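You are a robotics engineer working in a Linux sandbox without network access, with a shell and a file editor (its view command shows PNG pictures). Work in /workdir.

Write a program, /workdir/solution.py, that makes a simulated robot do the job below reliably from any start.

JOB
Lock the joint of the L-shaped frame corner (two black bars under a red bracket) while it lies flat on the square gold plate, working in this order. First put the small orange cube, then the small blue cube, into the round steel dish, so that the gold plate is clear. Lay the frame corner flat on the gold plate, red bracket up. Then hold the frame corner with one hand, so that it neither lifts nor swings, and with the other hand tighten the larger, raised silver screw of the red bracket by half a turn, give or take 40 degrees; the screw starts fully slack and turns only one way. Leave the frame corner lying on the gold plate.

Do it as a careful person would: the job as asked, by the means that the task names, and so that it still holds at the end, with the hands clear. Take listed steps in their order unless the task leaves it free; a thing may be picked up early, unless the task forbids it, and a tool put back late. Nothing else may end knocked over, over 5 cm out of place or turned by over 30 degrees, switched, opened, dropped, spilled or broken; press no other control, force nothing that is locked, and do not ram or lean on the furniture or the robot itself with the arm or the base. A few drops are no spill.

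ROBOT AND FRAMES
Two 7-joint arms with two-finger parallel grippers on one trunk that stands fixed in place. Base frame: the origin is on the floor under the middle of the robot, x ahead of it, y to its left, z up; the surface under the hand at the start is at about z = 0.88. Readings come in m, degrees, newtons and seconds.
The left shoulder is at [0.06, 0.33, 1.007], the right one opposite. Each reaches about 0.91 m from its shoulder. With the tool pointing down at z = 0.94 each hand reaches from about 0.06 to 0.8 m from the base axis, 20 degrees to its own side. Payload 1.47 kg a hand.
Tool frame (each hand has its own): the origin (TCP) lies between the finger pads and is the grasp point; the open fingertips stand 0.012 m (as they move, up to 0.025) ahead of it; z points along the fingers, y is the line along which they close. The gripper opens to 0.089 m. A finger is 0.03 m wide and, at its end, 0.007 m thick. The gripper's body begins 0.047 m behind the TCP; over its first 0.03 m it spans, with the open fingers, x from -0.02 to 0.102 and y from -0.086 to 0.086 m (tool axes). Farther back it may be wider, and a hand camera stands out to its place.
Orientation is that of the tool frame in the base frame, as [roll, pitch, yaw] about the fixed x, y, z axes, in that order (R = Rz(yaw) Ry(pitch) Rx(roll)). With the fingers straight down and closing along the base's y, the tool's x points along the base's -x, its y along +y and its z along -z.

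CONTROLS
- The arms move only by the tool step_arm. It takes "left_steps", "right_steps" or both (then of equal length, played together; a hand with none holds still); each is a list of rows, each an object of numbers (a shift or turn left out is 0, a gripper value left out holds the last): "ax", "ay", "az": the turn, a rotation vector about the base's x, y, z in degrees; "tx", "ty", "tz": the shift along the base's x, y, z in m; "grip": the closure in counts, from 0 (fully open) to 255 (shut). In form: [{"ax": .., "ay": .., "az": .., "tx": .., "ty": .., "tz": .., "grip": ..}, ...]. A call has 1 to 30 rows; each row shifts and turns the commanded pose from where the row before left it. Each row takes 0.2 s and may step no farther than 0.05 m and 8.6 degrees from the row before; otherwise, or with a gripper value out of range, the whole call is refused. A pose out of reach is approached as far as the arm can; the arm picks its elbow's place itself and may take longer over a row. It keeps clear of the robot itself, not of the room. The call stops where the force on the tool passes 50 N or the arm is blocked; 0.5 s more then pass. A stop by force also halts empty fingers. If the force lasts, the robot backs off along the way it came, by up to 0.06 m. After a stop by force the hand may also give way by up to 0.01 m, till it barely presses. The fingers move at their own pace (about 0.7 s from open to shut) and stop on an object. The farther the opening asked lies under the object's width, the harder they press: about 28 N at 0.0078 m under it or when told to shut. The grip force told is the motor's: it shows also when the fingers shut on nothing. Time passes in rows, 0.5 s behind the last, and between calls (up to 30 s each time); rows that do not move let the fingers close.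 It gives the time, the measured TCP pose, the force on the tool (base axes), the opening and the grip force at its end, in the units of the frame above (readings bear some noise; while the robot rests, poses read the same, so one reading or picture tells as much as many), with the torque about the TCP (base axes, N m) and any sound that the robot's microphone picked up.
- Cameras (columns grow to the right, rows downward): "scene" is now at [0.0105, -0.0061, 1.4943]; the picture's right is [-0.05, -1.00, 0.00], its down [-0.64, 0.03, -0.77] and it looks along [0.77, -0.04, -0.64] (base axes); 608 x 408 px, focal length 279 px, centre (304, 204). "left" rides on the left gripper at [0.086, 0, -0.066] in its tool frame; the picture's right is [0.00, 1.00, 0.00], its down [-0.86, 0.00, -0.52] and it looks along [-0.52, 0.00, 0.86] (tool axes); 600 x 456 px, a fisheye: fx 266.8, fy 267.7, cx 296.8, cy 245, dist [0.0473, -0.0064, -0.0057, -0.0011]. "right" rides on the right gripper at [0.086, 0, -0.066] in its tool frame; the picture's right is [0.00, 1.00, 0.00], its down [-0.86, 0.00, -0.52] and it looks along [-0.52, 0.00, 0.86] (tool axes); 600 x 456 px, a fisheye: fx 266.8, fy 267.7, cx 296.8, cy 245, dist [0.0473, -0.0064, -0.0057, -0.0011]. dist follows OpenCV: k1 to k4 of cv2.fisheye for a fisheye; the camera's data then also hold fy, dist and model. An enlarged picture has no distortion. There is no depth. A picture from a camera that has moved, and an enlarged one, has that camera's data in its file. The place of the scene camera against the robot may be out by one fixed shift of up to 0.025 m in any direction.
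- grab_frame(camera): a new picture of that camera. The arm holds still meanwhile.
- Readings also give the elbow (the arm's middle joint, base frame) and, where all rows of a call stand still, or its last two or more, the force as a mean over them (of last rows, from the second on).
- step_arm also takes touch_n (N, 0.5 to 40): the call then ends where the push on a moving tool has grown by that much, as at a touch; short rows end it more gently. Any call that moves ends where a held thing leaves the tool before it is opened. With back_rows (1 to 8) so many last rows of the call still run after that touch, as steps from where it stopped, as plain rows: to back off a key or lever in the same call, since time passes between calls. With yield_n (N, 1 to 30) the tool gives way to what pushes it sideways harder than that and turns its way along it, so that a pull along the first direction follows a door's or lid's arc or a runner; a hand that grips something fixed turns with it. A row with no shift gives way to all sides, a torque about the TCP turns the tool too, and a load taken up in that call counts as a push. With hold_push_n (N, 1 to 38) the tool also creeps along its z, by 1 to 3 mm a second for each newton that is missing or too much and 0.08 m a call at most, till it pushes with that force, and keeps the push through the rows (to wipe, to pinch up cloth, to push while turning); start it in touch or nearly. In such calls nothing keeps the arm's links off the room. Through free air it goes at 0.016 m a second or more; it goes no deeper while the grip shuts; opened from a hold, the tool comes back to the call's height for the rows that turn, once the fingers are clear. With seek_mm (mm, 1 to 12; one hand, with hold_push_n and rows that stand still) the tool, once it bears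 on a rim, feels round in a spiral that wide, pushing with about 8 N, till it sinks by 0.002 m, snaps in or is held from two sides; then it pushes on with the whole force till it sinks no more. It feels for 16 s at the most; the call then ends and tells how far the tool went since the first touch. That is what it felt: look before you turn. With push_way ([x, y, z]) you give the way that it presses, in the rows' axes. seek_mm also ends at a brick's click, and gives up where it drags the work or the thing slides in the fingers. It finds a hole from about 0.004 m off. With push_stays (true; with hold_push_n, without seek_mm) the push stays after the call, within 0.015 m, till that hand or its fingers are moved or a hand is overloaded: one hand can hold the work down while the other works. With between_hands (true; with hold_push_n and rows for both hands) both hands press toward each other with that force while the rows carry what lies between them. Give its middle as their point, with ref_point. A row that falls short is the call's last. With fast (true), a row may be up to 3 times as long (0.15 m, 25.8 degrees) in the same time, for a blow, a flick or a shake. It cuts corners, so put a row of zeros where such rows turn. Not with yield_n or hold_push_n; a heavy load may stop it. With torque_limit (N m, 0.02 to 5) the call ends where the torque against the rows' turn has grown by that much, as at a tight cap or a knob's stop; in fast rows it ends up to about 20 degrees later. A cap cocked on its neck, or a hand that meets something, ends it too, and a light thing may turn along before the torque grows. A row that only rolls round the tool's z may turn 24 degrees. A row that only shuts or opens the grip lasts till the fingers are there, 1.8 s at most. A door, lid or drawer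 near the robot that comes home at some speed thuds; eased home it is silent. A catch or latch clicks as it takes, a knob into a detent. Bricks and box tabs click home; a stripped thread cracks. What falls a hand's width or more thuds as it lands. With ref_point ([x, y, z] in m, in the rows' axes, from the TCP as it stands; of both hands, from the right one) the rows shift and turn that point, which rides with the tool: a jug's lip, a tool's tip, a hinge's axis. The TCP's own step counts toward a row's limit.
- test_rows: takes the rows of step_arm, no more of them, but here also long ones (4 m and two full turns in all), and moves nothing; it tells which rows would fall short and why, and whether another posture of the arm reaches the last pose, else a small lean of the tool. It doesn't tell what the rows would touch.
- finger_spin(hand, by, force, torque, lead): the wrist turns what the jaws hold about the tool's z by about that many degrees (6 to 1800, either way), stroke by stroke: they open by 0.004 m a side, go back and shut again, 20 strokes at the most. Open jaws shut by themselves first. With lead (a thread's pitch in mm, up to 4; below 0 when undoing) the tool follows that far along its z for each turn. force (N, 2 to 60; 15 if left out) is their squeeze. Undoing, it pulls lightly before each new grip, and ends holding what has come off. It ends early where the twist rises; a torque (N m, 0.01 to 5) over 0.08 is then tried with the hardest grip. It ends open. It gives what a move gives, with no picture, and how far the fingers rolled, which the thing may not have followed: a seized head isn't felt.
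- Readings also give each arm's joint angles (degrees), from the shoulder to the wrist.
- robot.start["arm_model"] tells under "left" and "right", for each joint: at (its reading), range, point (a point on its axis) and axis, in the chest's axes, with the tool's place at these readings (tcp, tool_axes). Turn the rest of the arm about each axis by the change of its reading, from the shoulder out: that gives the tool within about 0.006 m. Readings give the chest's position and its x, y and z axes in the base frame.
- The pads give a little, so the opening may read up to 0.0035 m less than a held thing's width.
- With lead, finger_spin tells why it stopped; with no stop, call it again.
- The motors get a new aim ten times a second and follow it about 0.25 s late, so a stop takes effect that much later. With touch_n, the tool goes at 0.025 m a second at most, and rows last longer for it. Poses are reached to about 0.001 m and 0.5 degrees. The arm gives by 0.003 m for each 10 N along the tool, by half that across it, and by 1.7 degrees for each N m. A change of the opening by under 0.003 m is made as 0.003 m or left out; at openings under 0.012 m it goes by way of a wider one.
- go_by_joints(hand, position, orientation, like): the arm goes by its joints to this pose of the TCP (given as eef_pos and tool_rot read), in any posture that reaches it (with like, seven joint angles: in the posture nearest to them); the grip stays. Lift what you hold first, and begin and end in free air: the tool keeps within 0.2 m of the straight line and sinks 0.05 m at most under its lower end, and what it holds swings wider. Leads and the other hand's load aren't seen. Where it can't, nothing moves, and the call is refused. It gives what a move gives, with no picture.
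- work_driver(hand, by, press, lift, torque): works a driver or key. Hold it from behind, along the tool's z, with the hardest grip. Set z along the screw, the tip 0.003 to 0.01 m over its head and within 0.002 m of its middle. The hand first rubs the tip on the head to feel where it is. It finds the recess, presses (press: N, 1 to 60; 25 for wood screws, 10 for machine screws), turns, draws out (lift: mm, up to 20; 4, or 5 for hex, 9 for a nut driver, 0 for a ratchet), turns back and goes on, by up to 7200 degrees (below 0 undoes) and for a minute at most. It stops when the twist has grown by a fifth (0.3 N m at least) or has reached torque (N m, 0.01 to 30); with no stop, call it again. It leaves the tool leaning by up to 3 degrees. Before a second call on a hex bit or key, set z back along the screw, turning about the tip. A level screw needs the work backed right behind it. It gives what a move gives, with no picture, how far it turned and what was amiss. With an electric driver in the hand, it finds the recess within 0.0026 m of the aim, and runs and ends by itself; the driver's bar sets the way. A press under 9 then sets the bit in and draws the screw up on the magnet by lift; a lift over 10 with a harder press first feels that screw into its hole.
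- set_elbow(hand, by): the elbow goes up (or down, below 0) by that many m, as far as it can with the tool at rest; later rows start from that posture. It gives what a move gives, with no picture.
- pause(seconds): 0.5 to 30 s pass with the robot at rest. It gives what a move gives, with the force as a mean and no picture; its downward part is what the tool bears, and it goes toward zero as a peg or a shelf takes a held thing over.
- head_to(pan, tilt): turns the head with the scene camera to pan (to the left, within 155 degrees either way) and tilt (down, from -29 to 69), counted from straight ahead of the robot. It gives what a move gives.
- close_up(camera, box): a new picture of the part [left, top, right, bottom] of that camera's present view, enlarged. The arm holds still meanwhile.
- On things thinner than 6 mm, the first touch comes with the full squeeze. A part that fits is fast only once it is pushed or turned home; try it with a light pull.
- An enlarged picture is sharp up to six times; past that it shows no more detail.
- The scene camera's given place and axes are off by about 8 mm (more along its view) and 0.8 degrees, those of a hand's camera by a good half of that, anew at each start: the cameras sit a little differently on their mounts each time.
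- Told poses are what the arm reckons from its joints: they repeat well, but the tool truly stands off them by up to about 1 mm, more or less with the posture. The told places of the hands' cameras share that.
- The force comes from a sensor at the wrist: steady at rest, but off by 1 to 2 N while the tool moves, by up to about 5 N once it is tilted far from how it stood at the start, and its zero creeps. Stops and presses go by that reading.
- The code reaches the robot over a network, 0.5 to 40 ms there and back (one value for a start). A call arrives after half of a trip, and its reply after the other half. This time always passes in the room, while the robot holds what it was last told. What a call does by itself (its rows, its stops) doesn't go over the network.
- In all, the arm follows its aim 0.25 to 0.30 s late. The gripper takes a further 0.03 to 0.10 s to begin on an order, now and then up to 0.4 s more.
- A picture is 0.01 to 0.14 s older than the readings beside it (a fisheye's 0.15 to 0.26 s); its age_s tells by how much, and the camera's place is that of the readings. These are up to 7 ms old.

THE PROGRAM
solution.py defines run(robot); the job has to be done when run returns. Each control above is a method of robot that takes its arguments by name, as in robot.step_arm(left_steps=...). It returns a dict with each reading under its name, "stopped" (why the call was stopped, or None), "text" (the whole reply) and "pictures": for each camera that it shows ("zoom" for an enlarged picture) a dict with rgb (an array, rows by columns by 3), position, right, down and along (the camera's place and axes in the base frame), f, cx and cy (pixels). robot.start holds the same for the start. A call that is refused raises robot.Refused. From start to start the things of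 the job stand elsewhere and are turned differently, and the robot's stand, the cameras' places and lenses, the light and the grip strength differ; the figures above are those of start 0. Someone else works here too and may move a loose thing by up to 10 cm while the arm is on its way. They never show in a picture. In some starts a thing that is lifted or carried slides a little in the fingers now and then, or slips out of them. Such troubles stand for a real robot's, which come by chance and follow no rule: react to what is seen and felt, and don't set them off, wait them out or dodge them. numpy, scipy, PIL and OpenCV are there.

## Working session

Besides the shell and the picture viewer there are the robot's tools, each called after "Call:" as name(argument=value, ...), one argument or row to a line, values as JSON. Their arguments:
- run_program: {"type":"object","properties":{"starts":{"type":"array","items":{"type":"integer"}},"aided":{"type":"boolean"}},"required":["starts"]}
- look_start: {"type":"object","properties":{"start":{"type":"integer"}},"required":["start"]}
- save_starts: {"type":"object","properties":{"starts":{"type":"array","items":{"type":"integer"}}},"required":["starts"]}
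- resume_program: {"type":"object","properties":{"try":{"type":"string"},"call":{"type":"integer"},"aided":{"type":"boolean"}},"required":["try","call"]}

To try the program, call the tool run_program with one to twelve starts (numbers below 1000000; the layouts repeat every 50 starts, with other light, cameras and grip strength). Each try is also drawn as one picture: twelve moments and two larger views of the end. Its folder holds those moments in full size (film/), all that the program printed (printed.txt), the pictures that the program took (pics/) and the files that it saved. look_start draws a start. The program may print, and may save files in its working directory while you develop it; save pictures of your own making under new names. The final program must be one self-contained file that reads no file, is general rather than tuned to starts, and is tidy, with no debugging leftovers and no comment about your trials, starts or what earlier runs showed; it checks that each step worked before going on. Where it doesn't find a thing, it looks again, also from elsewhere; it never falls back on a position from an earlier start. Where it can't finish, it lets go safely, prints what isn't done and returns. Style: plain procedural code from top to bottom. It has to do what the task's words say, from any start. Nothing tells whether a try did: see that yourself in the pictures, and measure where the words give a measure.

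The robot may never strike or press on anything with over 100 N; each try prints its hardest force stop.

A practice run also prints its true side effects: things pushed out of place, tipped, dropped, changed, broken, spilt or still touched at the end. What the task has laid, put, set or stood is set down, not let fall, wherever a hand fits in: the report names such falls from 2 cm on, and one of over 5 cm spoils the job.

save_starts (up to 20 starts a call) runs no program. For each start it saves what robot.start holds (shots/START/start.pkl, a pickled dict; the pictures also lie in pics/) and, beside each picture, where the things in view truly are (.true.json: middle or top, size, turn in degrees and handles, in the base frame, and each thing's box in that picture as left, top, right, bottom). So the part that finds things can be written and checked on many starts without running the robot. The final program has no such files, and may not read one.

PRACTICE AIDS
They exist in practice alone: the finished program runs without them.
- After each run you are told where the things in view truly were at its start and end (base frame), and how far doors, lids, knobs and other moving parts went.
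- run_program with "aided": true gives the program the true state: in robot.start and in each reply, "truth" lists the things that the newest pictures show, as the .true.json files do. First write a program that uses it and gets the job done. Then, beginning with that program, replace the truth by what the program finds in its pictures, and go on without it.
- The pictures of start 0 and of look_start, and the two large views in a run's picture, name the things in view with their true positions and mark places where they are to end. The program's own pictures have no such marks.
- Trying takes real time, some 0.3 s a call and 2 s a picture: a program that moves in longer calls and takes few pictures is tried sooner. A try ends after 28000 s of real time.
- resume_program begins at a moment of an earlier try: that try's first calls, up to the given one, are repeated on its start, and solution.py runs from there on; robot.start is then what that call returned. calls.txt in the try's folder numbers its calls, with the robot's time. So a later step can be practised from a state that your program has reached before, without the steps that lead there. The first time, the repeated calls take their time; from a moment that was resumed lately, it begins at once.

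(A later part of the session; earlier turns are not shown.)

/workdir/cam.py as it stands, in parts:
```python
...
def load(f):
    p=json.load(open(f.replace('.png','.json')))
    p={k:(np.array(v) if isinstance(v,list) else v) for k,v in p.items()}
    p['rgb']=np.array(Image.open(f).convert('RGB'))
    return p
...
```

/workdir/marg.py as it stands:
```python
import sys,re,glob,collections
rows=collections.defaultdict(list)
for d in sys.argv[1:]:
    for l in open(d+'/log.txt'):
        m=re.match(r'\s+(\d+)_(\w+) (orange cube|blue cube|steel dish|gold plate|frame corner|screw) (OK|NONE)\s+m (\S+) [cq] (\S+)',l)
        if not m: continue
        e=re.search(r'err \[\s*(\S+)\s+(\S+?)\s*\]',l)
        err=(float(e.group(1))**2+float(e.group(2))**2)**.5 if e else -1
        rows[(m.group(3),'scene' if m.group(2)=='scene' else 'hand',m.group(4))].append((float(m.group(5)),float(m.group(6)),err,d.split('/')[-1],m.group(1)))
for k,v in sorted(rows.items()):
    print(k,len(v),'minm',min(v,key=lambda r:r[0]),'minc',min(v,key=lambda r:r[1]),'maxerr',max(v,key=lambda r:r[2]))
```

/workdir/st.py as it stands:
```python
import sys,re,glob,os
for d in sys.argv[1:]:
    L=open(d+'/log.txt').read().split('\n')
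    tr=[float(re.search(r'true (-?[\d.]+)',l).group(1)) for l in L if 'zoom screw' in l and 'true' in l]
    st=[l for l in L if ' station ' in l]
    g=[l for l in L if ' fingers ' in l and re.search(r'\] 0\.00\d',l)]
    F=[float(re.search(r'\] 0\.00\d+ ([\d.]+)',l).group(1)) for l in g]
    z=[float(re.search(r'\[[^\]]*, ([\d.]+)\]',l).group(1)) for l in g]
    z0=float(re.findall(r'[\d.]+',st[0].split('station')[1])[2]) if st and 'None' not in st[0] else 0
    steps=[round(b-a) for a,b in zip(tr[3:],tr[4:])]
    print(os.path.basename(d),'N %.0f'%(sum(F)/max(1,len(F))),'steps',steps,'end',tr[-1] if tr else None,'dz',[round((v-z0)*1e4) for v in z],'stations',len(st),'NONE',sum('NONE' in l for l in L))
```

View /tmp/m.png

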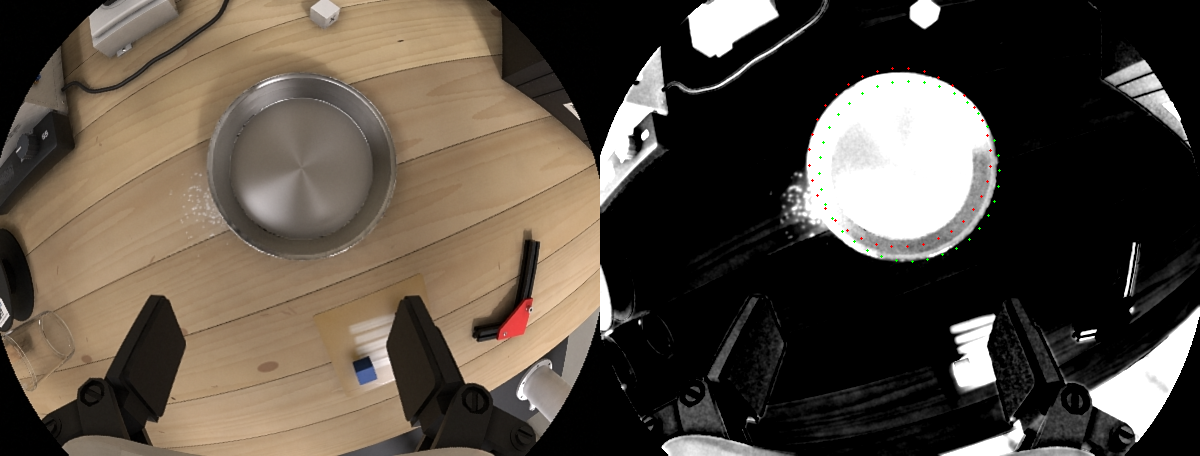

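```bash
cd /workdir && python3 - <<'EOF'
import json,glob,pickle,collections
S=collections.defaultdict(lambda: collections.defaultdict(list))
for k in range(20):
    for f in glob.glob(f'shots/{k}/pics/*.true.json'):
        for t in json.load(open(f))['things']:
            if 'size' in t and 'centre' in t and any(n in t['name'] for n in ('dish','orange','blue','frame corner','gold')):
                key=(tuple(t['size']),tuple(t.get('foot_top_z',())))
                if k not in S[t['name']][key]: S[t['name']][key].append(k)
for d in glob.glob('runs/0[34]*/rec.pkl'):
    k=int(d.split('start')[1].split('/')[0])
    for r in pickle.load(open(d,'rb'))[:12]:
        t=r['truth']
        if t and 'size' in t and not t.get('tilt'):
            key=(tuple(t['size']),tuple(t.get('foot_top_z',())))
            if k not in S[t['name']][key]: S[t['name']][key].append(k)
for n,v in S.items():
    print(n)
    for key,ks in v.items(): print('   ',key,sorted(ks))
EOF
grep -h "steel dish OK" runs/030_start12/log.txt | head
```

```text
orange test cube
    ((0.02, 0.02, 0.02), (0.881, 0.901)) [0, 1, 2, 3, 4, 5, 6, 7, 8, 9, 10, 11, 12, 13, 14, 15, 16, 17, 18, 19, 50, 51, 52, 53, 54, 55, 56, 57, 58, 59, 60, 61, 100, 101, 102, 103, 104, 105, 106, 107, 112, 113, 116, 117]
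steel parts dish
    ((0.15, 0.146, 0.042), (0.88, 0.922)) [0, 1, 2, 3, 4, 5, 6, 7, 8, 9, 10, 11, 12, 13, 14, 15, 16, 17, 18, 19, 50, 51, 52, 53, 54, 55, 56, 57, 58, 59, 60, 61, 100, 101, 102, 103, 104, 105, 106, 107, 112, 113, 116, 117]
blue test cube
    ((0.02, 0.02, 0.02), (0.881, 0.901)) [0, 1, 2, 3, 4, 5, 6, 7, 8, 9, 10, 11, 12, 13, 14, 15, 16, 17, 18, 19, 50, 51, 52, 53, 54, 55, 56, 57, 58, 59, 60, 61, 100, 101, 102, 103, 104, 105, 106, 107, 112, 113, 116, 117]
frame corner
    ((0.12, 0.078, 0.019), (0.88, 0.899)) [0, 1, 2, 3, 4, 5, 6, 7, 8, 9, 10, 11, 12, 13, 14, 15, 16, 17, 18, 19, 50, 51, 52, 53, 54, 55, 56, 57, 58, 59, 60, 61, 100, 101, 102, 103, 104, 105, 106, 107, 112, 113, 116, 117]
gold build plate
    ((0.122, 0.122, 0.001), (0.88, 0.881)) [0, 1, 2, 3, 4, 5, 6, 7, 8, 9, 10, 11, 12, 13, 14, 15, 16, 17, 18, 19, 100, 101, 102, 103, 104, 105, 106, 107, 112, 113, 116, 117]
  005_scene steel dish OK  m 0.68 c 0.37 [0.7296 0.0902] 6.6 err [30.6 21.2] yaw 0.0
  040_left steel dish OK  m 0.85 c 0.84 [0.6982 0.0705] 1.7 err [-0.8  1.5] yaw 0.0
  054_left steel dish OK  m 0.85 c 0.84 [0.6979 0.0699] 3.4 err [-1.1  0.9] yaw 0.0
  070_left steel dish OK  m 0.78 c 0.77 [0.7014 0.0693] -2.9 err [2.4 0.3] yaw 0.0
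  077_left steel dish OK  m 0.75 c 0.68 [0.6995 0.0696] 8.2 err [0.5 0.6] yaw 0.0
  083_left steel dish OK  m 0.75 c 0.69 [0.6992 0.0697] 0.1 err [0.2 0.7] yaw 0.0
  096_left steel dish OK  m 0.75 c 0.79 [0.7003 0.0696] 8.0 err [1.3 0.6] yaw 0.0
  103_left steel dish OK  m 0.79 c 0.81 [0.6998 0.0696] 5.5 err [0.8 0.6] yaw 0.0
  197_left steel dish OK  m 0.80 c 0.83 [0.6996 0.0695] 5.8 err [0.6 0.5] yaw 0.0
  203_left steel dish OK  m 0.79 c 0.80 [0.6991 0.0693] 0.9 err [0.1 0.3] yaw 0.0
```

```bash
cd /workdir && cat main.py harness.py > solution.py
```

```text
(no output)
```

Call:
run_program(
  starts=[112,62,63,64,65,66,67,68,69,102,103,106],
  aided=true,
)

```text
start 112: the program ran to its end; ended at 357 s after 241 calls; force stops 0; side effects: none; picture: runs/041_start112/film.png
truly, at the start (base frame, m): orange test cube middle [0.52, 0.02, 0.891], turned -90.0 degrees; steel parts dish middle [0.699, 0.069, 0.901], turned 159.0 degrees; blue test cube middle [0.48, 0.08, 0.891], turned -90.0 degrees; frame corner middle [0.492, -0.117, 0.889], turned -20.0 degrees; gold build plate top [0.5, 0.05, 0.881], turned -90.0 degrees; gold build plate middle [0.5, 0.05, 0.881], turned -90.0 degrees; spares case latch middle [0.656, -0.28, 0.965], slid to 0.0 (shut 0.0, open 0.026); spares case lid middle [0.716, -0.323, 0.977], turned to -0.0 degrees (shut 0.0, open 96.0)
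truly, at the end (base frame, m): orange test cube middle [0.723, 0.06, 0.904], turned -112.0 degrees; steel parts dish middle [0.699, 0.069, 0.901], turned 159.0 degrees; blue test cube middle [0.676, 0.079, 0.904], turned -112.0 degrees; frame corner middle [0.501, 0.051, 0.891], turned -179.0 degrees; gold build plate top [0.5, 0.05, 0.881], turned -90.0 degrees; frame corner screw middle [0.523, 0.082, 0.903], turned to 188.8 degrees (shut 0.0, open 1440.0); glass wash jar middle [0.64, 0.47, 0.925], turned -90.0 degrees; spares case latch middle [0.656, -0.28, 0.965], slid to 0.0 (shut 0.0, open 0.026)
truly, parts that move: spares case latch slides from 0 (shut) to 26 (open) mm: 0 at the start, 0 to 0 on the way, 0 at the end; spares case lid turns from 0 (shut) to 96 (open) degrees: -0 at the start, -0 to -0 on the way, -0 at the end; frame corner screw turns from 0 (shut) to 1440 (open) degrees: 0 at the start, 0 to 188.8 on the way, 188.8 at the end; filament dryer dial turns from 0 (shut) to 180 (open) degrees: 0 at the start, 0 to 0 on the way, 0 at the end
Done: the screw is tightened by 188 degrees.

start 62: the program ran to its end; ended at 311 s after 197 calls; force stops 0; side effects: none; picture: runs/041_start62/film.png
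truly, at the start (base frame, m): orange test cube middle [0.52, 0.02, 0.891], turned -90.0 degrees; steel parts dish middle [0.699, 0.069, 0.901], turned 159.0 degrees; blue test cube middle [0.48, 0.08, 0.891], turned -90.0 degrees; frame corner middle [0.492, -0.117, 0.889], turned -20.0 degrees; gold build plate top [0.5, 0.05, 0.881], turned -90.0 degrees; frame corner screw middle [0.46, -0.138, 0.902], turned to 0.0 degrees (shut 0.0, open 1440.0); gold build plate middle [0.5, 0.05, 0.881], turned -90.0 degrees; spares case latch middle [0.656, -0.28, 0.965], slid to 0.0 (shut 0.0, open 0.026); spares case lid middle [0.716, -0.323, 0.977], turned to -0.0 degrees (shut 0.0, open 96.0)
truly, at the end (base frame, m): orange test cube middle [0.721, 0.062, 0.904], turned -112.0 degrees; steel parts dish middle [0.699, 0.069, 0.901], turned 159.0 degrees; blue test cube middle [0.677, 0.078, 0.904], turned -112.0 degrees; frame corner middle [0.502, 0.05, 0.891], turned -179.0 degrees; gold build plate top [0.5, 0.05, 0.881], turned -90.0 degrees; frame corner screw middle [0.524, 0.082, 0.903], turned to 188.3 degrees (shut 0.0, open 1440.0); glass wash jar middle [0.64, 0.47, 0.925], turned -90.0 degrees; spares case latch middle [0.656, -0.28, 0.965], slid to 0.0 (shut 0.0, open 0.026)
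truly, parts that move: frame corner screw turns from 0 (shut) to 1440 (open) degrees: 0 at the start, 0 to 188.3 on the way, 188.3 at the end; spares case latch slides from 0 (shut) to 26 (open) mm: 0 at the start, 0 to 0 on the way, 0 at the end; spares case lid turns from 0 (shut) to 96 (open) degrees: -0 at the start, -0 to -0 on the way, -0 at the end; filament dryer dial turns from 0 (shut) to 180 (open) degrees: 0 at the start, 0 to 0 on the way, 0 at the end
Done: the screw is tightened by 189 degrees.

start 63: the program ran to its end; ended at 334 s after 214 calls; force stops 0; side effects: none; picture: runs/041_start63/film.png
truly, at the start (base frame, m): orange test cube middle [0.52, -0.03, 0.891], turned -90.0 degrees; steel parts dish middle [0.659, -0.069, 0.901], turned 102.0 degrees; blue test cube middle [0.48, 0.03, 0.891], turned -90.0 degrees; frame corner middle [0.373, -0.086, 0.889], turned -83.0 degrees; gold build plate top [0.5, 0.0, 0.881], turned -90.0 degrees; frame corner screw middle [0.339, -0.068, 0.902], turned to 0.0 degrees (shut 0.0, open 1440.0); gold build plate middle [0.5, 0.0, 0.881], turned -90.0 degrees; spares case latch middle [0.656, -0.33, 0.965], slid to 0.0 (shut 0.0, open 0.026); spares case lid middle [0.716, -0.373, 0.977], turned to -0.0 degrees (shut 0.0, open 96.0)
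truly, at the end (base frame, m): orange test cube middle [0.685, -0.061, 0.904], turned -140.0 degrees; steel parts dish middle [0.659, -0.069, 0.901], turned 102.0 degrees; blue test cube middle [0.616, -0.088, 0.904], turned -81.0 degrees; frame corner middle [0.5, -0.001, 0.891], turned -180.0 degrees; gold build plate top [0.5, 0.0, 0.881], turned -90.0 degrees; frame corner screw middle [0.522, 0.03, 0.903], turned to 182.3 degrees (shut 0.0, open 1440.0); spares case latch middle [0.656, -0.33, 0.965], slid to 0.0 (shut 0.0, open 0.026); glass wash jar middle [0.64, 0.42, 0.925], turned -90.0 degrees
truly, parts that move: frame corner screw turns from 0 (shut) to 1440 (open) degrees: 0 at the start, 0 to 182.3 on the way, 182.3 at the end; spares case latch slides from 0 (shut) to 26 (open) mm: 0 at the start, 0 to 0 on the way, 0 at the end; spares case lid turns from 0 (shut) to 96 (open) degrees: -0 at the start, -0 to -0 on the way, -0 at the end; filament dryer dial turns from 0 (shut) to 180 (open) degrees: 0 at the start, 0 to 0 on the way, 0 at the end
54 !! STOP stopped in row 10 (right hand): the held thing left the tool; the commanded pose is now the measured one
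84 !! STOP stopped in row 1 (right hand): the held thing left the tool; the commanded pose is now the measured one
108 !! STOP stopped in row 1 (right hand): the held thing left the tool; the commanded pose is now the measured one
Done: the screw is tightened by 183 degrees.

start 64: the program ran to its end; ended at 308 s after 191 calls; force stops 0; side effects: none; picture: runs/041_start64/film.png
truly, at the start (base frame, m): orange test cube middle [0.47, 0.02, 0.891], turned -90.0 degrees; steel parts dish middle [0.65, 0.156, 0.901], turned -157.0 degrees; blue test cube middle [0.43, 0.08, 0.891], turned -90.0 degrees; frame corner middle [0.611, -0.058, 0.889], turned -13.0 degrees; gold build plate top [0.45, 0.05, 0.881], turned -90.0 degrees; gold build plate middle [0.45, 0.05, 0.881], turned -90.0 degrees; spares case latch middle [0.606, -0.28, 0.965], slid to 0.0 (shut 0.0, open 0.026); spares case lid middle [0.666, -0.323, 0.977], turned to -0.0 degrees (shut 0.0, open 96.0); spares case middle [0.664, -0.321, 0.924], turned -125.0 degrees
truly, at the end (base frame, m): orange test cube middle [0.676, 0.149, 0.904], turned -106.0 degrees; steel parts dish middle [0.65, 0.156, 0.901], turned -157.0 degrees; blue test cube middle [0.626, 0.164, 0.904], turned -106.0 degrees; frame corner middle [0.453, 0.05, 0.891], turned 180.0 degrees; gold build plate top [0.45, 0.05, 0.881], turned -90.0 degrees; frame corner screw middle [0.475, 0.082, 0.903], turned to 184.1 degrees (shut 0.0, open 1440.0); spares case latch middle [0.606, -0.28, 0.965], slid to 0.0 (shut 0.0, open 0.026); glass wash jar middle [0.59, 0.47, 0.925], turned -90.0 degrees; spares case lid middle [0.666, -0.323, 0.977], turned to -0.0 degrees (shut 0.0, open 96.0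)
truly, parts that move: spares case latch slides from 0 (shut) to 26 (open) mm: 0 at the start, 0 to 0 on the way, 0 at the end; spares case lid turns from 0 (shut) to 96 (open) degrees: -0 at the start, -0 to -0 on the way, -0 at the end; frame corner screw turns from 0 (shut) to 1440 (open) degrees: 0 at the start, 0 to 184.1 on the way, 184.1 at the end; filament dryer dial turns from 0 (shut) to 180 (open) degrees: 0 at the start, 0 to 0 on the way, 0 at the end; filament dryer lid turns from 0 (shut) to 105 (open) degrees: -0 at the start, -0 to -0 on the way, -0 at the end
Done: the screw is tightened by 184 degrees.

start 65: the program ran to its end; ended at 286 s after 189 calls; force stops 0; side effects: none; picture: runs/041_start65/film.png
truly, at the start (base frame, m): orange test cube middle [0.47, 0.02, 0.891], turned -90.0 degrees; steel parts dish middle [0.611, 0.067, 0.901], turned 175.0 degrees; blue test cube middle [0.43, 0.08, 0.891], turned -90.0 degrees; frame corner middle [0.308, 0.031, 0.889], turned -91.0 degrees; gold build plate top [0.45, 0.05, 0.881], turned -90.0 degrees; frame corner screw middle [0.278, 0.054, 0.902], turned to -0.0 degrees (shut 0.0, open 1440.0); spares case latch middle [0.606, -0.28, 0.965], slid to 0.0 (shut 0.0, open 0.026); gold build plate middle [0.45, 0.05, 0.881], turned -90.0 degrees; spares case lid middle [0.666, -0.323, 0.977], turned to -0.0 degrees (shut 0.0, open 96.0); spares case middle [0.664, -0.321, 0.924], turned -125.0 degrees
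truly, at the end (base frame, m): orange test cube middle [0.632, 0.056, 0.904], turned -26.0 degrees; steel parts dish middle [0.611, 0.067, 0.901], turned 175.0 degrees; blue test cube middle [0.589, 0.076, 0.904], turned -116.0 degrees; frame corner middle [0.451, 0.049, 0.891], turned -179.0 degrees; gold build plate top [0.45, 0.05, 0.881], turned -90.0 degrees; frame corner screw middle [0.473, 0.08, 0.903], turned to 182.2 degrees (shut 0.0, open 1440.0); spares case latch middle [0.606, -0.28, 0.965], slid to 0.0 (shut 0.0, open 0.026); glass wash jar middle [0.59, 0.47, 0.925], turned -90.0 degrees; spares case lid middle [0.666, -0.323, 0.977], turned to -0.0 degrees (shut 0.0, open 96.0)
truly, parts that move: frame corner screw turns from 0 (shut) to 1440 (open) degrees: -0 at the start, -0 to 182.2 on the way, 182.2 at the end; spares case latch slides from 0 (shut) to 26 (open) mm: 0 at the start, 0 to 0 on the way, 0 at the end; spares case lid turns from 0 (shut) to 96 (open) degrees: -0 at the start, -0 to -0 on the way, -0 at the end; filament dryer dial turns from 0 (shut) to 180 (open) degrees: 0 at the start, 0 to 0 on the way, 0 at the end
Done: the screw is tightened by 181 degrees.

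start 66: the program ran to its end; ended at 304 s after 192 calls; force stops 0; side effects: none; picture: runs/041_start66/film.png
truly, at the start (base frame, m): orange test cube middle [0.42, 0.02, 0.891], turned -90.0 degrees; steel parts dish middle [0.54, -0.062, 0.901], turned 91.0 degrees; blue test cube middle [0.38, 0.08, 0.891], turned -90.0 degrees; frame corner middle [0.343, -0.247, 0.889], turned 34.0 degrees; gold build plate top [0.4, 0.05, 0.881], turned -90.0 degrees; frame corner screw middle [0.343, -0.285, 0.902], turned to 0.0 degrees (shut 0.0, open 1440.0); gold build plate middle [0.4, 0.05, 0.881], turned -90.0 degrees; spares case latch middle [0.556, -0.28, 0.965], slid to 0.0 (shut 0.0, open 0.026); spares case lid middle [0.616, -0.323, 0.977], turned to -0.0 degrees (shut 0.0, open 96.0); spares case middle [0.614, -0.321, 0.924], turned -125.0 degrees; white test cube middle [0.738, -0.01, 0.89], turned -65.0 degrees
truly, at the end (base frame, m): orange test cube middle [0.563, -0.049, 0.904], turned -151.0 degrees; steel parts dish middle [0.54, -0.062, 0.901], turned 91.0 degrees; blue test cube middle [0.518, -0.073, 0.904], turned -151.0 degrees; frame corner middle [0.4, 0.048, 0.891], turned 180.0 degrees; gold build plate top [0.4, 0.05, 0.881], turned -90.0 degrees; frame corner screw middle [0.422, 0.079, 0.903], turned to 177.0 degrees (shut 0.0, open 1440.0); spares case latch middle [0.556, -0.28, 0.965], slid to 0.0 (shut 0.0, open 0.026); glass wash jar middle [0.54, 0.47, 0.925], turned -90.0 degrees; spares case lid middle [0.616, -0.323, 0.977], turned to -0.0 degrees (shut 0.0, open 96.0); spares case middle [0.614, -0.321, 0.924], turned -125.0 degrees; wire brush middle [0.54, 0.69, 0.9], turned -87.0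 degrees
truly, parts that move: frame corner screw turns from 0 (shut) to 1440 (open) degrees: 0 at the start, 0 to 177 on the way, 177 at the end; spares case latch slides from 0 (shut) to 26 (open) mm: 0 at the start, 0 to 0 on the way, 0 at the end; spares case lid turns from 0 (shut) to 96 (open) degrees: -0 at the start, -0 to -0 on the way, -0 at the end; side camera turns from -40 (shut) to 40 (open) degrees: -0 at the start, -0 to -0 on the way, -0 at the end; filament dryer dial turns from 0 (shut) to 180 (open) degrees: 0 at the start, 0 to 0 on the way, 0 at the end; printer door turns from 0 (shut) to 100 (open) degrees: 57.1 at the start, 57.1 to 57.1 on the way, 57.1 at the end
Done: the screw is tightened by 177 degrees.

start 67: the program ran to its end; ended at 325 s after 214 calls; force stops 0; side effects: none; picture: runs/041_start67/film.png
truly, at the start (base frame, m): orange test cube middle [0.52, 0.02, 0.891], turned -90.0 degrees; steel parts dish middle [0.674, 0.098, 0.901], turned 97.0 degrees; blue test cube middle [0.48, 0.08, 0.891], turned -90.0 degrees; frame corner middle [0.472, -0.133, 0.889], turned -177.0 degrees; gold build plate top [0.5, 0.05, 0.881], turned -90.0 degrees; gold build plate middle [0.5, 0.05, 0.881], turned -90.0 degrees; spares case latch middle [0.656, -0.28, 0.965], slid to 0.0 (shut 0.0, open 0.026); spares case lid middle [0.716, -0.323, 0.977], turned to -0.0 degrees (shut 0.0, open 96.0)
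truly, at the end (base frame, m): orange test cube middle [0.699, 0.089, 0.904], turned -111.0 degrees; steel parts dish middle [0.674, 0.098, 0.901], turned 97.0 degrees; blue test cube middle [0.652, 0.106, 0.904], turned -111.0 degrees; frame corner middle [0.5, 0.049, 0.891], turned -179.0 degrees; gold build plate top [0.5, 0.05, 0.881], turned -90.0 degrees; frame corner screw middle [0.522, 0.08, 0.903], turned to 182.9 degrees (shut 0.0, open 1440.0); glass wash jar middle [0.64, 0.47, 0.925], turned -90.0 degrees; spares case latch middle [0.656, -0.28, 0.965], slid to 0.0 (shut 0.0, open 0.026)
truly, parts that move: spares case latch slides from 0 (shut) to 26 (open) mm: 0 at the start, 0 to 0 on the way, 0 at the end; spares case lid turns from 0 (shut) to 96 (open) degrees: -0 at the start, -0 to -0 on the way, -0 at the end; filament dryer dial turns from 0 (shut) to 180 (open) degrees: 0 at the start, 0 to 0 on the way, 0 at the end; frame corner screw turns from 0 (shut) to 1440 (open) degrees: -0 at the start, -0 to 182.9 on the way, 182.9 at the end; filament dryer lid turns from 0 (shut) to 105 (open) degrees: -0 at the start, -0 to -0 on the way, -0 at the end
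Done: the screw is tightened by 183 degrees.

start 68: the program ran to its end; ended at 306 s after 191 calls; force stops 0; side effects: none; picture: runs/041_start68/film.png
truly, at the start (base frame, m): orange test cube middle [0.47, 0.02, 0.891], turned -90.0 degrees; steel parts dish middle [0.602, 0.078, 0.901], turned -175.0 degrees; blue test cube middle [0.43, 0.08, 0.891], turned -90.0 degrees; frame corner middle [0.437, -0.218, 0.889], turned 44.0 degrees; gold build plate top [0.45, 0.05, 0.881], turned -90.0 degrees; frame corner screw middle [0.443, -0.256, 0.902], turned to -0.0 degrees (shut 0.0, open 1440.0); gold build plate middle [0.45, 0.05, 0.881], turned -90.0 degrees; spares case latch middle [0.606, -0.28, 0.965], slid to 0.0 (shut 0.0, open 0.026); spares case lid middle [0.666, -0.323, 0.977], turned to -0.0 degrees (shut 0.0, open 96.0); spares case middle [0.664, -0.321, 0.924], turned -125.0 degrees
truly, at the end (base frame, m): orange test cube middle [0.626, 0.067, 0.904], turned -25.0 degrees; steel parts dish middle [0.602, 0.078, 0.901], turned -175.0 degrees; blue test cube middle [0.581, 0.086, 0.904], turned -115.0 degrees; frame corner middle [0.448, 0.049, 0.891], turned -178.0 degrees; gold build plate top [0.45, 0.05, 0.881], turned -90.0 degrees; frame corner screw middle [0.469, 0.081, 0.903], turned to 183.2 degrees (shut 0.0, open 1440.0); spares case latch middle [0.606, -0.28, 0.965], slid to 0.0 (shut 0.0, open 0.026); glass wash jar middle [0.59, 0.47, 0.925], turned -90.0 degrees; spares case lid middle [0.666, -0.323, 0.977], turned to -0.0 degrees (shut 0.0, open 96.0)
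truly, parts that move: frame corner screw turns from 0 (shut) to 1440 (open) degrees: -0 at the start, -0 to 183.2 on the way, 183.2 at the end; spares case latch slides from 0 (shut) to 26 (open) mm: 0 at the start, 0 to 0 on the way, 0 at the end; spares case lid turns from 0 (shut) to 96 (open) degrees: -0 at the start, -0 to -0 on the way, -0 at the end; filament dryer dial turns from 0 (shut) to 180 (open) degrees: 0 at the start, 0 to 0 on the way, 0 at the end; printer door turns from 0 (shut) to 100 (open) degrees: 57.1 at the start, 57.1 to 57.1 on the way, 57.1 at the end
Done: the screw is tightened by 183 degrees.

start 69: the program ran to its end; ended at 299 s after 192 calls; force stops 0; side effects: none; picture: runs/041_start69/film.png
truly, at the start (base frame, m): orange test cube middle [0.47, -0.03, 0.891], turned -90.0 degrees; steel parts dish middle [0.66, -0.031, 0.901], turned -31.0 degrees; blue test cube middle [0.43, 0.03, 0.891], turned -90.0 degrees; frame corner middle [0.355, -0.122, 0.889], turned -18.0 degrees; gold build plate top [0.45, 0.0, 0.881], turned -90.0 degrees; frame corner screw middle [0.324, -0.145, 0.902], turned to -0.0 degrees (shut 0.0, open 1440.0); gold build plate middle [0.45, 0.0, 0.881], turned -90.0 degrees; spares case latch middle [0.606, -0.33, 0.965], slid to 0.0 (shut 0.0, open 0.026); spares case lid middle [0.666, -0.373, 0.977], turned to -0.0 degrees (shut 0.0, open 96.0); glass wash jar middle [0.59, 0.42, 0.925], turned -90.0 degrees
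truly, at the end (base frame, m): orange test cube middle [0.684, -0.02, 0.904], turned -154.0 degrees; steel parts dish middle [0.66, -0.031, 0.901], turned -31.0 degrees; blue test cube middle [0.639, -0.043, 0.904], turned -63.0 degrees; frame corner middle [0.449, -0.005, 0.891], turned -179.0 degrees; gold build plate top [0.45, 0.0, 0.881], turned -90.0 degrees; frame corner screw middle [0.47, 0.027, 0.903], turned to 182.3 degrees (shut 0.0, open 1440.0); spares case latch middle [0.606, -0.33, 0.965], slid to 0.0 (shut 0.0, open 0.026); glass wash jar middle [0.59, 0.42, 0.925], turned -90.0 degrees; spares case lid middle [0.666, -0.373, 0.977], turned to -0.0 degrees (shut 0.0, open 96.0); wire brush middle [0.59, 0.64, 0.9], turned -87.0 degrees
truly, parts that move: frame corner screw turns from 0 (shut) to 1440 (open) degrees: -0 at the start, -0 to 182.3 on the way, 182.3 at the end; spares case latch slides from 0 (shut) to 26 (open) mm: 0 at the start, 0 to 0 on the way, 0 at the end; spares case lid turns from 0 (shut) to 96 (open) degrees: -0 at the start, -0 to -0 on the way, -0 at the end; filament dryer dial turns from 0 (shut) to 180 (open) degrees: 0 at the start, 0 to 0 on the way, 0 at the end
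Done: the screw is tightened by 182 degrees.

start 102: the program ran to its end; ended at 314 s after 207 calls; force stops 0; side effects: none; picture: runs/041_start102/film.png
truly, at the start (base frame, m): orange test cube middle [0.42, -0.03, 0.891], turned -90.0 degrees; steel parts dish middle [0.569, -0.026, 0.901], turned -100.0 degrees; blue test cube middle [0.38, 0.03, 0.891], turned -90.0 degrees; frame corner middle [0.28, -0.145, 0.889], turned 26.0 degrees; gold build plate top [0.4, 0.0, 0.881], turned -90.0 degrees; frame corner screw middle [0.274, -0.183, 0.902], turned to -0.0 degrees (shut 0.0, open 1440.0); gold build plate middle [0.4, 0.0, 0.881], turned -90.0 degrees; spares case latch middle [0.556, -0.33, 0.965], slid to 0.0 (shut 0.0, open 0.026); spares case lid middle [0.616, -0.373, 0.977], turned to -0.0 degrees (shut 0.0, open 96.0); spares case middle [0.614, -0.371, 0.924], turned -125.0 degrees; glass wash jar middle [0.54, 0.42, 0.925], turned -90.0 degrees
truly, at the end (base frame, m): orange test cube middle [0.592, -0.012, 0.904], turned -149.0 degrees; steel parts dish middle [0.569, -0.026, 0.901], turned -100.0 degrees; blue test cube middle [0.548, -0.039, 0.904], turned -149.0 degrees; frame corner middle [0.402, -0.005, 0.891], turned -179.0 degrees; gold build plate top [0.4, 0.0, 0.881], turned -90.0 degrees; frame corner screw middle [0.423, 0.026, 0.903], turned to 179.5 degrees (shut 0.0, open 1440.0); spares case latch middle [0.556, -0.33, 0.965], slid to 0.0 (shut 0.0, open 0.026); glass wash jar middle [0.54, 0.42, 0.925], turned -90.0 degrees; spares case lid middle [0.616, -0.373, 0.977], turned to -0.0 degrees (shut 0.0, open 96.0); spares case middle [0.614, -0.371, 0.924], turned -125.0 degrees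; wire brush middle [0.54, 0.64, 0.9], turned -87.0 degrees
truly, parts that move: frame corner screw turns from 0 (shut) to 1440 (open) degrees: -0 at the start, -0 to 179.5 on the way, 179.5 at the end; spares case latch slides from 0 (shut) to 26 (open) mm: 0 at the start, 0 to 0 on the way, 0 at the end; spares case lid turns from 0 (shut) to 96 (open) degrees: -0 at the start, -0 to -0 on the way, -0 at the end; filament dryer dial turns from 0 (shut) to 180 (open) degrees: 0 at the start, 0 to 0 on the way, 0 at the end
Done: the screw is tightened by 180 degrees.

start 103: the program ran to its end; ended at 303 s after 192 calls; force stops 0; side effects: none; picture: runs/041_start103/film.png
truly, at the start (base frame, m): orange test cube middle [0.52, 0.02, 0.891], turned -90.0 degrees; steel parts dish middle [0.642, -0.064, 0.901], turned 93.0 degrees; blue test cube middle [0.48, 0.08, 0.891], turned -90.0 degrees; frame corner middle [0.503, -0.205, 0.889], turned 89.0 degrees; gold build plate top [0.5, 0.05, 0.881], turned -90.0 degrees; gold build plate middle [0.5, 0.05, 0.881], turned -90.0 degrees; spares case latch middle [0.656, -0.28, 0.965], slid to 0.0 (shut 0.0, open 0.026); spares case lid middle [0.716, -0.323, 0.977], turned to -0.0 degrees (shut 0.0, open 96.0)
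truly, at the end (base frame, m): orange test cube middle [0.663, -0.054, 0.904], turned -156.0 degrees; steel parts dish middle [0.642, -0.064, 0.901], turned 93.0 degrees; blue test cube middle [0.62, -0.074, 0.904], turned -65.0 degrees; frame corner middle [0.5, 0.05, 0.891], turned 180.0 degrees; gold build plate top [0.5, 0.05, 0.881], turned -90.0 degrees; frame corner screw middle [0.522, 0.081, 0.903], turned to 180.4 degrees (shut 0.0, open 1440.0); glass wash jar middle [0.64, 0.47, 0.925], turned -90.0 degrees; spares case latch middle [0.656, -0.28, 0.965], slid to 0.0 (shut 0.0, open 0.026)
truly, parts that move: spares case latch slides from 0 (shut) to 26 (open) mm: 0 at the start, 0 to 0 on the way, 0 at the end; spares case lid turns from 0 (shut) to 96 (open) degrees: -0 at the start, -0 to -0 on the way, -0 at the end; frame corner screw turns from 0 (shut) to 1440 (open) degrees: 0 at the start, 0 to 180.4 on the way, 180.4 at the end; side camera turns from -40 (shut) to 40 (open) degrees: -0 at the start, -0 to -0 on the way, -0 at the end; filament dryer dial turns from 0 (shut) to 180 (open) degrees: 0 at the start, 0 to 0 on the way, 0 at the end; printer door turns from 0 (shut) to 100 (open) degrees: 57.1 at the start, 57.1 to 57.1 on the way, 57.1 at the end
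Done: the screw is tightened by 179 degrees.

start 106: the program ran to its end; ended at 289 s after 195 calls; force stops 0; side effects: none; picture: runs/041_start106/film.png
truly, at the start (base frame, m): orange test cube middle [0.47, 0.02, 0.891], turned -90.0 degrees; steel parts dish middle [0.668, 0.151, 0.901], turned 46.0 degrees; blue test cube middle [0.43, 0.08, 0.891], turned -90.0 degrees; frame corner middle [0.323, 0.035, 0.889], turned 99.0 degrees; gold build plate top [0.45, 0.05, 0.881], turned -90.0 degrees; frame corner screw middle [0.357, 0.018, 0.902], turned to 0.0 degrees (shut 0.0, open 1440.0); gold build plate middle [0.45, 0.05, 0.881], turned -90.0 degrees; spares case latch middle [0.606, -0.28, 0.965], slid to 0.0 (shut 0.0, open 0.026); spares case lid middle [0.666, -0.323, 0.977], turned to -0.0 degrees (shut 0.0, open 96.0)
truly, at the end (base frame, m): orange test cube middle [0.694, 0.143, 0.904], turned -107.0 degrees; steel parts dish middle [0.668, 0.151, 0.901], turned 46.0 degrees; blue test cube middle [0.645, 0.158, 0.904], turned -106.0 degrees; frame corner middle [0.452, 0.05, 0.891], turned -179.0 degrees; gold build plate top [0.45, 0.05, 0.881], turned -90.0 degrees; frame corner screw middle [0.473, 0.082, 0.903], turned to 186.1 degrees (shut 0.0, open 1440.0); glass wash jar middle [0.59, 0.47, 0.925], turned -90.0 degrees; spares case latch middle [0.606, -0.28, 0.965], slid to 0.0 (shut 0.0, open 0.026); spares case lid middle [0.666, -0.323, 0.977], turned to -0.0 degrees (shut 0.0, open 96.0)
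truly, parts that move: frame corner screw turns from 0 (shut) to 1440 (open) degrees: 0 at the start, 0 to 186.1 on the way, 186.1 at the end; spares case latch slides from 0 (shut) to 26 (open) mm: 0 at the start, 0 to 0 on the way, 0 at the end; spares case lid turns from 0 (shut) to 96 (open) degrees: -0 at the start, -0 to -0 on the way, -0 at the end; filament dryer dial turns from 0 (shut) to 180 (open) degrees: 0 at the start, 0 to 0 on the way, 0 at the end; filament dryer lid turns from 0 (shut) to 105 (open) degrees: -0 at the start, -0 to -0 on the way, -0 at the end
Done: the screw is tightened by 186 degrees.
```

```bash
cd /workdir; python3 st.py runs/041_start*; python3 marg.py runs/041_start* | sed 's/_start/:/g; s/\([0-9]\.[0-9][0-9]\)[0-9]*/\1/g' | grep -v NONE | cut -c1-200; grep "mount\|dish OK" runs/041_start112/log.txt | cut -c1-130 | head -8; grep -n "!!\|take_hold\|lower\|station" runs/041_start63/log.txt | cut -c1-140; grep -h "^ *mount" runs/041*/log.txt runs/039*/log.txt | awk '{print $NF}' | sort -n | tail -5
```

```text
041_start102 N 28 steps [30, 32, 29, 34, 36, 19] end 179.5 dz [-3, -5, -4, -3, -2, -6] stations 1 NONE 0
041_start103 N 26 steps [46, 44, 45, 45] end 180.4 dz [6, 1, 2, 4] stations 1 NONE 0
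041_start106 N 28 steps [42, 36, 43, 43, 21] end 186.1 dz [1, -2, 1, -1, -6] stations 1 NONE 1
041_start112 N 22 steps [18, 16, 17, 17, 19, 12, 18, 18, 17, 10, 3, 23] end 188.8 dz [0, 1, -6, -6, -4, -8, 1, 1, 0, 1, 7] stations 1 NONE 1
041_start62 N 28 steps [43, 40, 42, 40, 23] end 188.3 dz [0, -2, -5, -1, -3] stations 1 NONE 1
041_start63 N 28 steps [46, 45, 46, 46] end 182.3 dz [1, -7, -5, -6] stations 1 NONE 0
041_start64 N 26 steps [46, 46, 46, 46] end 184.1 dz [-2, -4, -2, -4] stations 1 NONE 1
041_start65 N 28 steps [46, 45, 46, 46] end 182.2 dz [2, -5, -6, 1] stations 1 NONE 1
041_start66 N 28 steps [44, 44, 44, 46] end 177.0 dz [-1, -3, -5, -1] stations 1 NONE 0
041_start67 N 28 steps [46, 46, 46, 45] end 182.9 dz [-4, 2, -3, -2] stations 1 NONE 1
041_start68 N 28 steps [46, 45, 46, 46] end 183.2 dz [0, -1, 1, -3] stations 1 NONE 1
041_start69 N 28 steps [46, 45, 46, 46] end 182.3 dz [1, 1, -4, 3] stations 1 NONE 1
('blue cube', 'hand', 'OK') 56 minm (0.71, 0.48, 9.91, '041:102', '055') minc (0.71, 0.48, 9.91, '041:102', '055') maxerr (0.71, 0.48, 9.91, '041:102', '055')
('blue cube', 'scene', 'OK') 12 minm (0.68, 0.5, 16.34, '041:106', '005') minc (0.68, 0.47, 23.90, '041:62', '005') maxerr (0.77, 0.64, 50.44, '041:67', '005')
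('frame corner', 'hand', 'OK') 62 minm (0.59, 0.96, 0.98, '041:106', '095') minc (0.64, 0.92, 1.92, '041:103', '178') maxerr (0.62, 0.94, 2.76, '041:102', '193')
('frame corner', 'scene', 'OK') 12 minm (0.65, 0.71, 15.91, '041:103', '005') minc (0.67, 0.6, 28.61, '041:64', '005') maxerr (0.71, 0.7, 42.80, '041:67', '005')
('gold plate', 'hand', 'OK') 37 minm (0.43, 0.63, 2.30, '041:62', '181') minc (0.44, 0.63, 3.04, '041:62', '115') maxerr (0.62, 0.85, 3.98, '041:102', '095')
('gold plate', 'scene', 'OK') 12 minm (0.38, 0.54, -1, '041:67', '005') minc (0.39, 0.54, -1, '041:65', '005') maxerr (0.46, 0.69, -1, '041:102', '005')
('orange cube', 'hand', 'OK') 181 minm (0.78, 0.99, 1.01, '041:63', '083') minc (0.8, 0.92, 1.21, '041:102', '200') maxerr (0.88, 0.97, 9.93, '041:102', '027')
('orange cube', 'scene', 'OK') 12 minm (0.76, 0.79, 17.41, '041:103', '005') minc (0.76, 0.79, 17.41, '041:103', '005') maxerr (0.77, 0.87, 50.64, '041:67', '005')
('screw', 'hand', 'OK') 108 minm (0.36, 1.5, 0.53, '041:112', '202') minc (0.36, 1.5, 0.53, '041:112', '202') maxerr (1.03, 1.77, 2.72, '041:65', '129')
('steel dish', 'hand', 'OK') 99 minm (0.68, 0.7, 1.20, '041:65', '079') minc (0.74, 0.61, 1.97, '041:112', '066') maxerr (0.8, 0.82, 2.97, '041:64', '053')
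('steel dish', 'scene', 'OK') 12 minm (0.65, 0.35, 30.04, '041:65', '005') minc (0.69, 0.34, 32.88, '041:62', '005') maxerr (0.72, 0.37, 71.10, '041:67', '005')
  005_scene steel dish OK  m 0.72 c 0.45 [0.7004 0.0785] 14.2 err [1.4 9.5] yaw 0.0
  mount [ 4.8  1.9  7.9  1.6 -4.1 -0.8] [0.5204 0.0214] miss 0.20
  mount [-0.8 -4.9  3.6  0.7  1.3  1.1] [0.5208 0.02  ] miss 0.16
  040_left steel dish OK  m 0.84 c 0.84 [0.6981 0.0702] 10.9 err [-0.9  1.2] yaw 0.0
  053_left steel dish OK  m 0.78 c 0.76 [0.7001 0.07  ] 6.1 err [1.1 1. ] yaw 0.0
  060_left steel dish OK  m 0.74 c 0.63 [0.7005 0.0697] 3.6 err [1.5 0.7] yaw 0.0
  066_left steel dish OK  m 0.74 c 0.61 [0.7007 0.07  ] 2.3 err [1.7 1. ] yaw 0.0
  079_left steel dish OK  m 0.74 c 0.78 [0.7002 0.0697] 4.0 err [1.2 0.7] yaw 0.0
21:48 take_hold right ['orange cube'] -> True [0.5208, -0.039, 0.9123] h 90 l -20 w 0.0199 27.9 F [0.0, -0.6, -0.3] T [0.09, 0.01, 0.0] elb 
24:54 !! STOP stopped in row 10 (right hand): the held thing left the tool; the commanded pose is now the measured one
25:54 lower right [] -> 0.9114889549346535 [0.6752, -0.0621, 0.9431] h 23 l -20 w 0.0 22.5 F [0.1, -0.2, -0.3] T [-0.01, 0.02, 0.04] elb 1.2
26:56 !! carry right ['orange cube'] -> False [0.6153, -0.0881, 0.9608] h 24 l -20 w 0.0 22.5 F [-0.2, -0.1, -0.3] T [-0.02, -0.02, 0.03] el
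27:56 lower right [] -> 0.9292075360200743 [0.6153, -0.0881, 0.9608] h 24 l -20 w 0.0 22.5 F [-0.2, -0.1, -0.3] T [-0.02, -0.02, 0.03] elb 1
34:79 take_hold right ['blue cube'] -> True [0.4724, 0.0297, 0.9123] h 0 l -20 w 0.0199 27.2 F [0.3, 0.0, -0.2] T [-0.04, 0.03, 0.02] elb 1.
37:84 !! STOP stopped in row 1 (right hand): the held thing left the tool; the commanded pose is now the measured one
38:84 !! carry right ['blue cube'] -> False [0.6295, -0.0827, 0.9601] h 24 l -20 w 0.0 22.4 F [-0.1, -0.1, -0.5] T [-0.01, -0.02, 0.03] elb 
39:84 lower right [] -> 0.9284889549346534 [0.6295, -0.0827, 0.9601] h 24 l -20 w 0.0 22.4 F [-0.1, -0.1, -0.5] T [-0.01, -0.02, 0.03] elb 1
45:106 take_hold right ['frame corner'] -> True [0.3457, -0.1097, 0.9103] h 98 l -15 w 0.0152 27.9 F [0.2, -0.5, -0.7] T [0.12, 0.01, -0.03]
46:107 !! carry right ['frame corner'] -> False [0.3462, -0.1091, 0.9299] h 98 l -15 w 0.0152 0.2 F [-0.1, -0.6, -0.6] T [0.1, 0.0, 0.0] elb
47:108 !! STOP stopped in row 1 (right hand): the held thing left the tool; the commanded pose is now the measured one
48:108 lower right [] -> 0.8979728802829402 [0.3463, -0.109, 0.929] h 98 l -15 w 0.0 23.0 F [0.1, -0.7, -0.8] T [0.12, 0.04, 0.01] elb 1.30
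52:124 take_hold right ['frame corner'] -> True [0.3473, -0.1164, 0.9131] h 98 l -30 w 0.0148 28.1 F [-0.1, -1.6, -0.8] T [0.18, 0.04, -0.01
53:131 lower right [] -> 0.8857153949733976 [0.4757, 0.0312, 0.9178] h -0 l -30 w 0.0152 28.1 F [-0.2, -0.2, -0.9] T [0.01, 0.03, 0.05] elb 
57:146 take_hold left ['frame corner'] -> True [0.443, 0.0303, 0.913] h -180 l 35 w 0.0152 28.1 F [0.2, 0.0, -0.2] T [-0.03, 0.0, -0.02] elb
62:162 station [0.523  0.0301 0.9267] [0.5231, 0.0296, 0.9266]
83:213 lower right [] -> 1.0261738589132228 [0.5883, -0.1006, 1.0542] h 24 l 0 w 0.0887 0.1 F [0.1, -0.2, -0.5] T [0.05, 0.03, 0.01] elb 1.2
84:214 lower left [] -> 1.1219738589132224 [0.2802, 0.4007, 1.15] h 0 l -0 w 0.0887 0.1 F [-0.1, 0.4, 0.0] T [-0.06, -0.01, 0.0] elb 1.23
0.34
0.37
0.40
0.42
0.58
```

```bash
cd /workdir && python3 - <<'EOF'
import glob,re
cube=[];frame=[]
for f in sorted(glob.glob('runs/*/log.txt'))+sorted(glob.glob('runs/021*/printed.txt')):
    for l in open(f):
        m=re.match(r'(\d+) lower \w+ \[\] -> ([\d.]+) .* w ([\d.]+) ([\d.]+)',l)
        if not m: continue
        z,w,F=map(float,m.groups()[1:])
        if 0.018<w<0.03: cube.append((round((z-0.894)*1000,1),f.split('/')[1],m.group(1)))
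        if 0.012<w<0.018: frame.append((round((z-0.881)*1000,1),f.split('/')[1],m.group(1)))
print(len(cube),sorted(cube)[-10:],sorted(cube)[:3]); print(len(frame),sorted(frame)[-10:],sorted(frame)[:3])
EOF
grep -c "left the tool" runs/0[34]*/log.txt | grep -v ":0"
```

```text
88 [(0.9, '021_start6', '55'), (0.9, '039_start55', '97'), (1.0, '038_start8', '70'), (1.2, '021_start1', '54'), (1.9, '030_start9', '55'), (2.1, '021_start5', '54'), (2.1, '030_start14', '55'), (2.5, '021_start3', '54'), (2.5, '039_start59', '74'), (3.7, '039_start56', '74')] [(-1.6, '039_start58', '55'), (-1.2, '041_start67', '104'), (-0.9, '021_start7', '55')]
47 [(3.3, '021_start1', '127'), (4.3, '041_start64', '109'), (4.7, '037_start8', '109'), (4.7, '041_start63', '131'), (5.8, '021_start7', '109'), (6.2, '037_start9', '181'), (6.3, '037_start13', '126'), (6.7, '041_start62', '109'), (11.3, '039_start54', '133'), (17.1, '030_start13', '1403')] [(-1.4, '030_start10', '137'), (-1.4, '041_start112', '109'), (-1.1, '021_start6', '123')]
runs/030_start13/log.txt:1
runs/030_start17/log.txt:1
runs/030_start8/log.txt:1
runs/037_start9/log.txt:3
runs/039_start53/log.txt:4
runs/039_start54/log.txt:1
runs/039_start56/log.txt:1
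runs/039_start59/log.txt:1
runs/041_start63/log.txt:3
```

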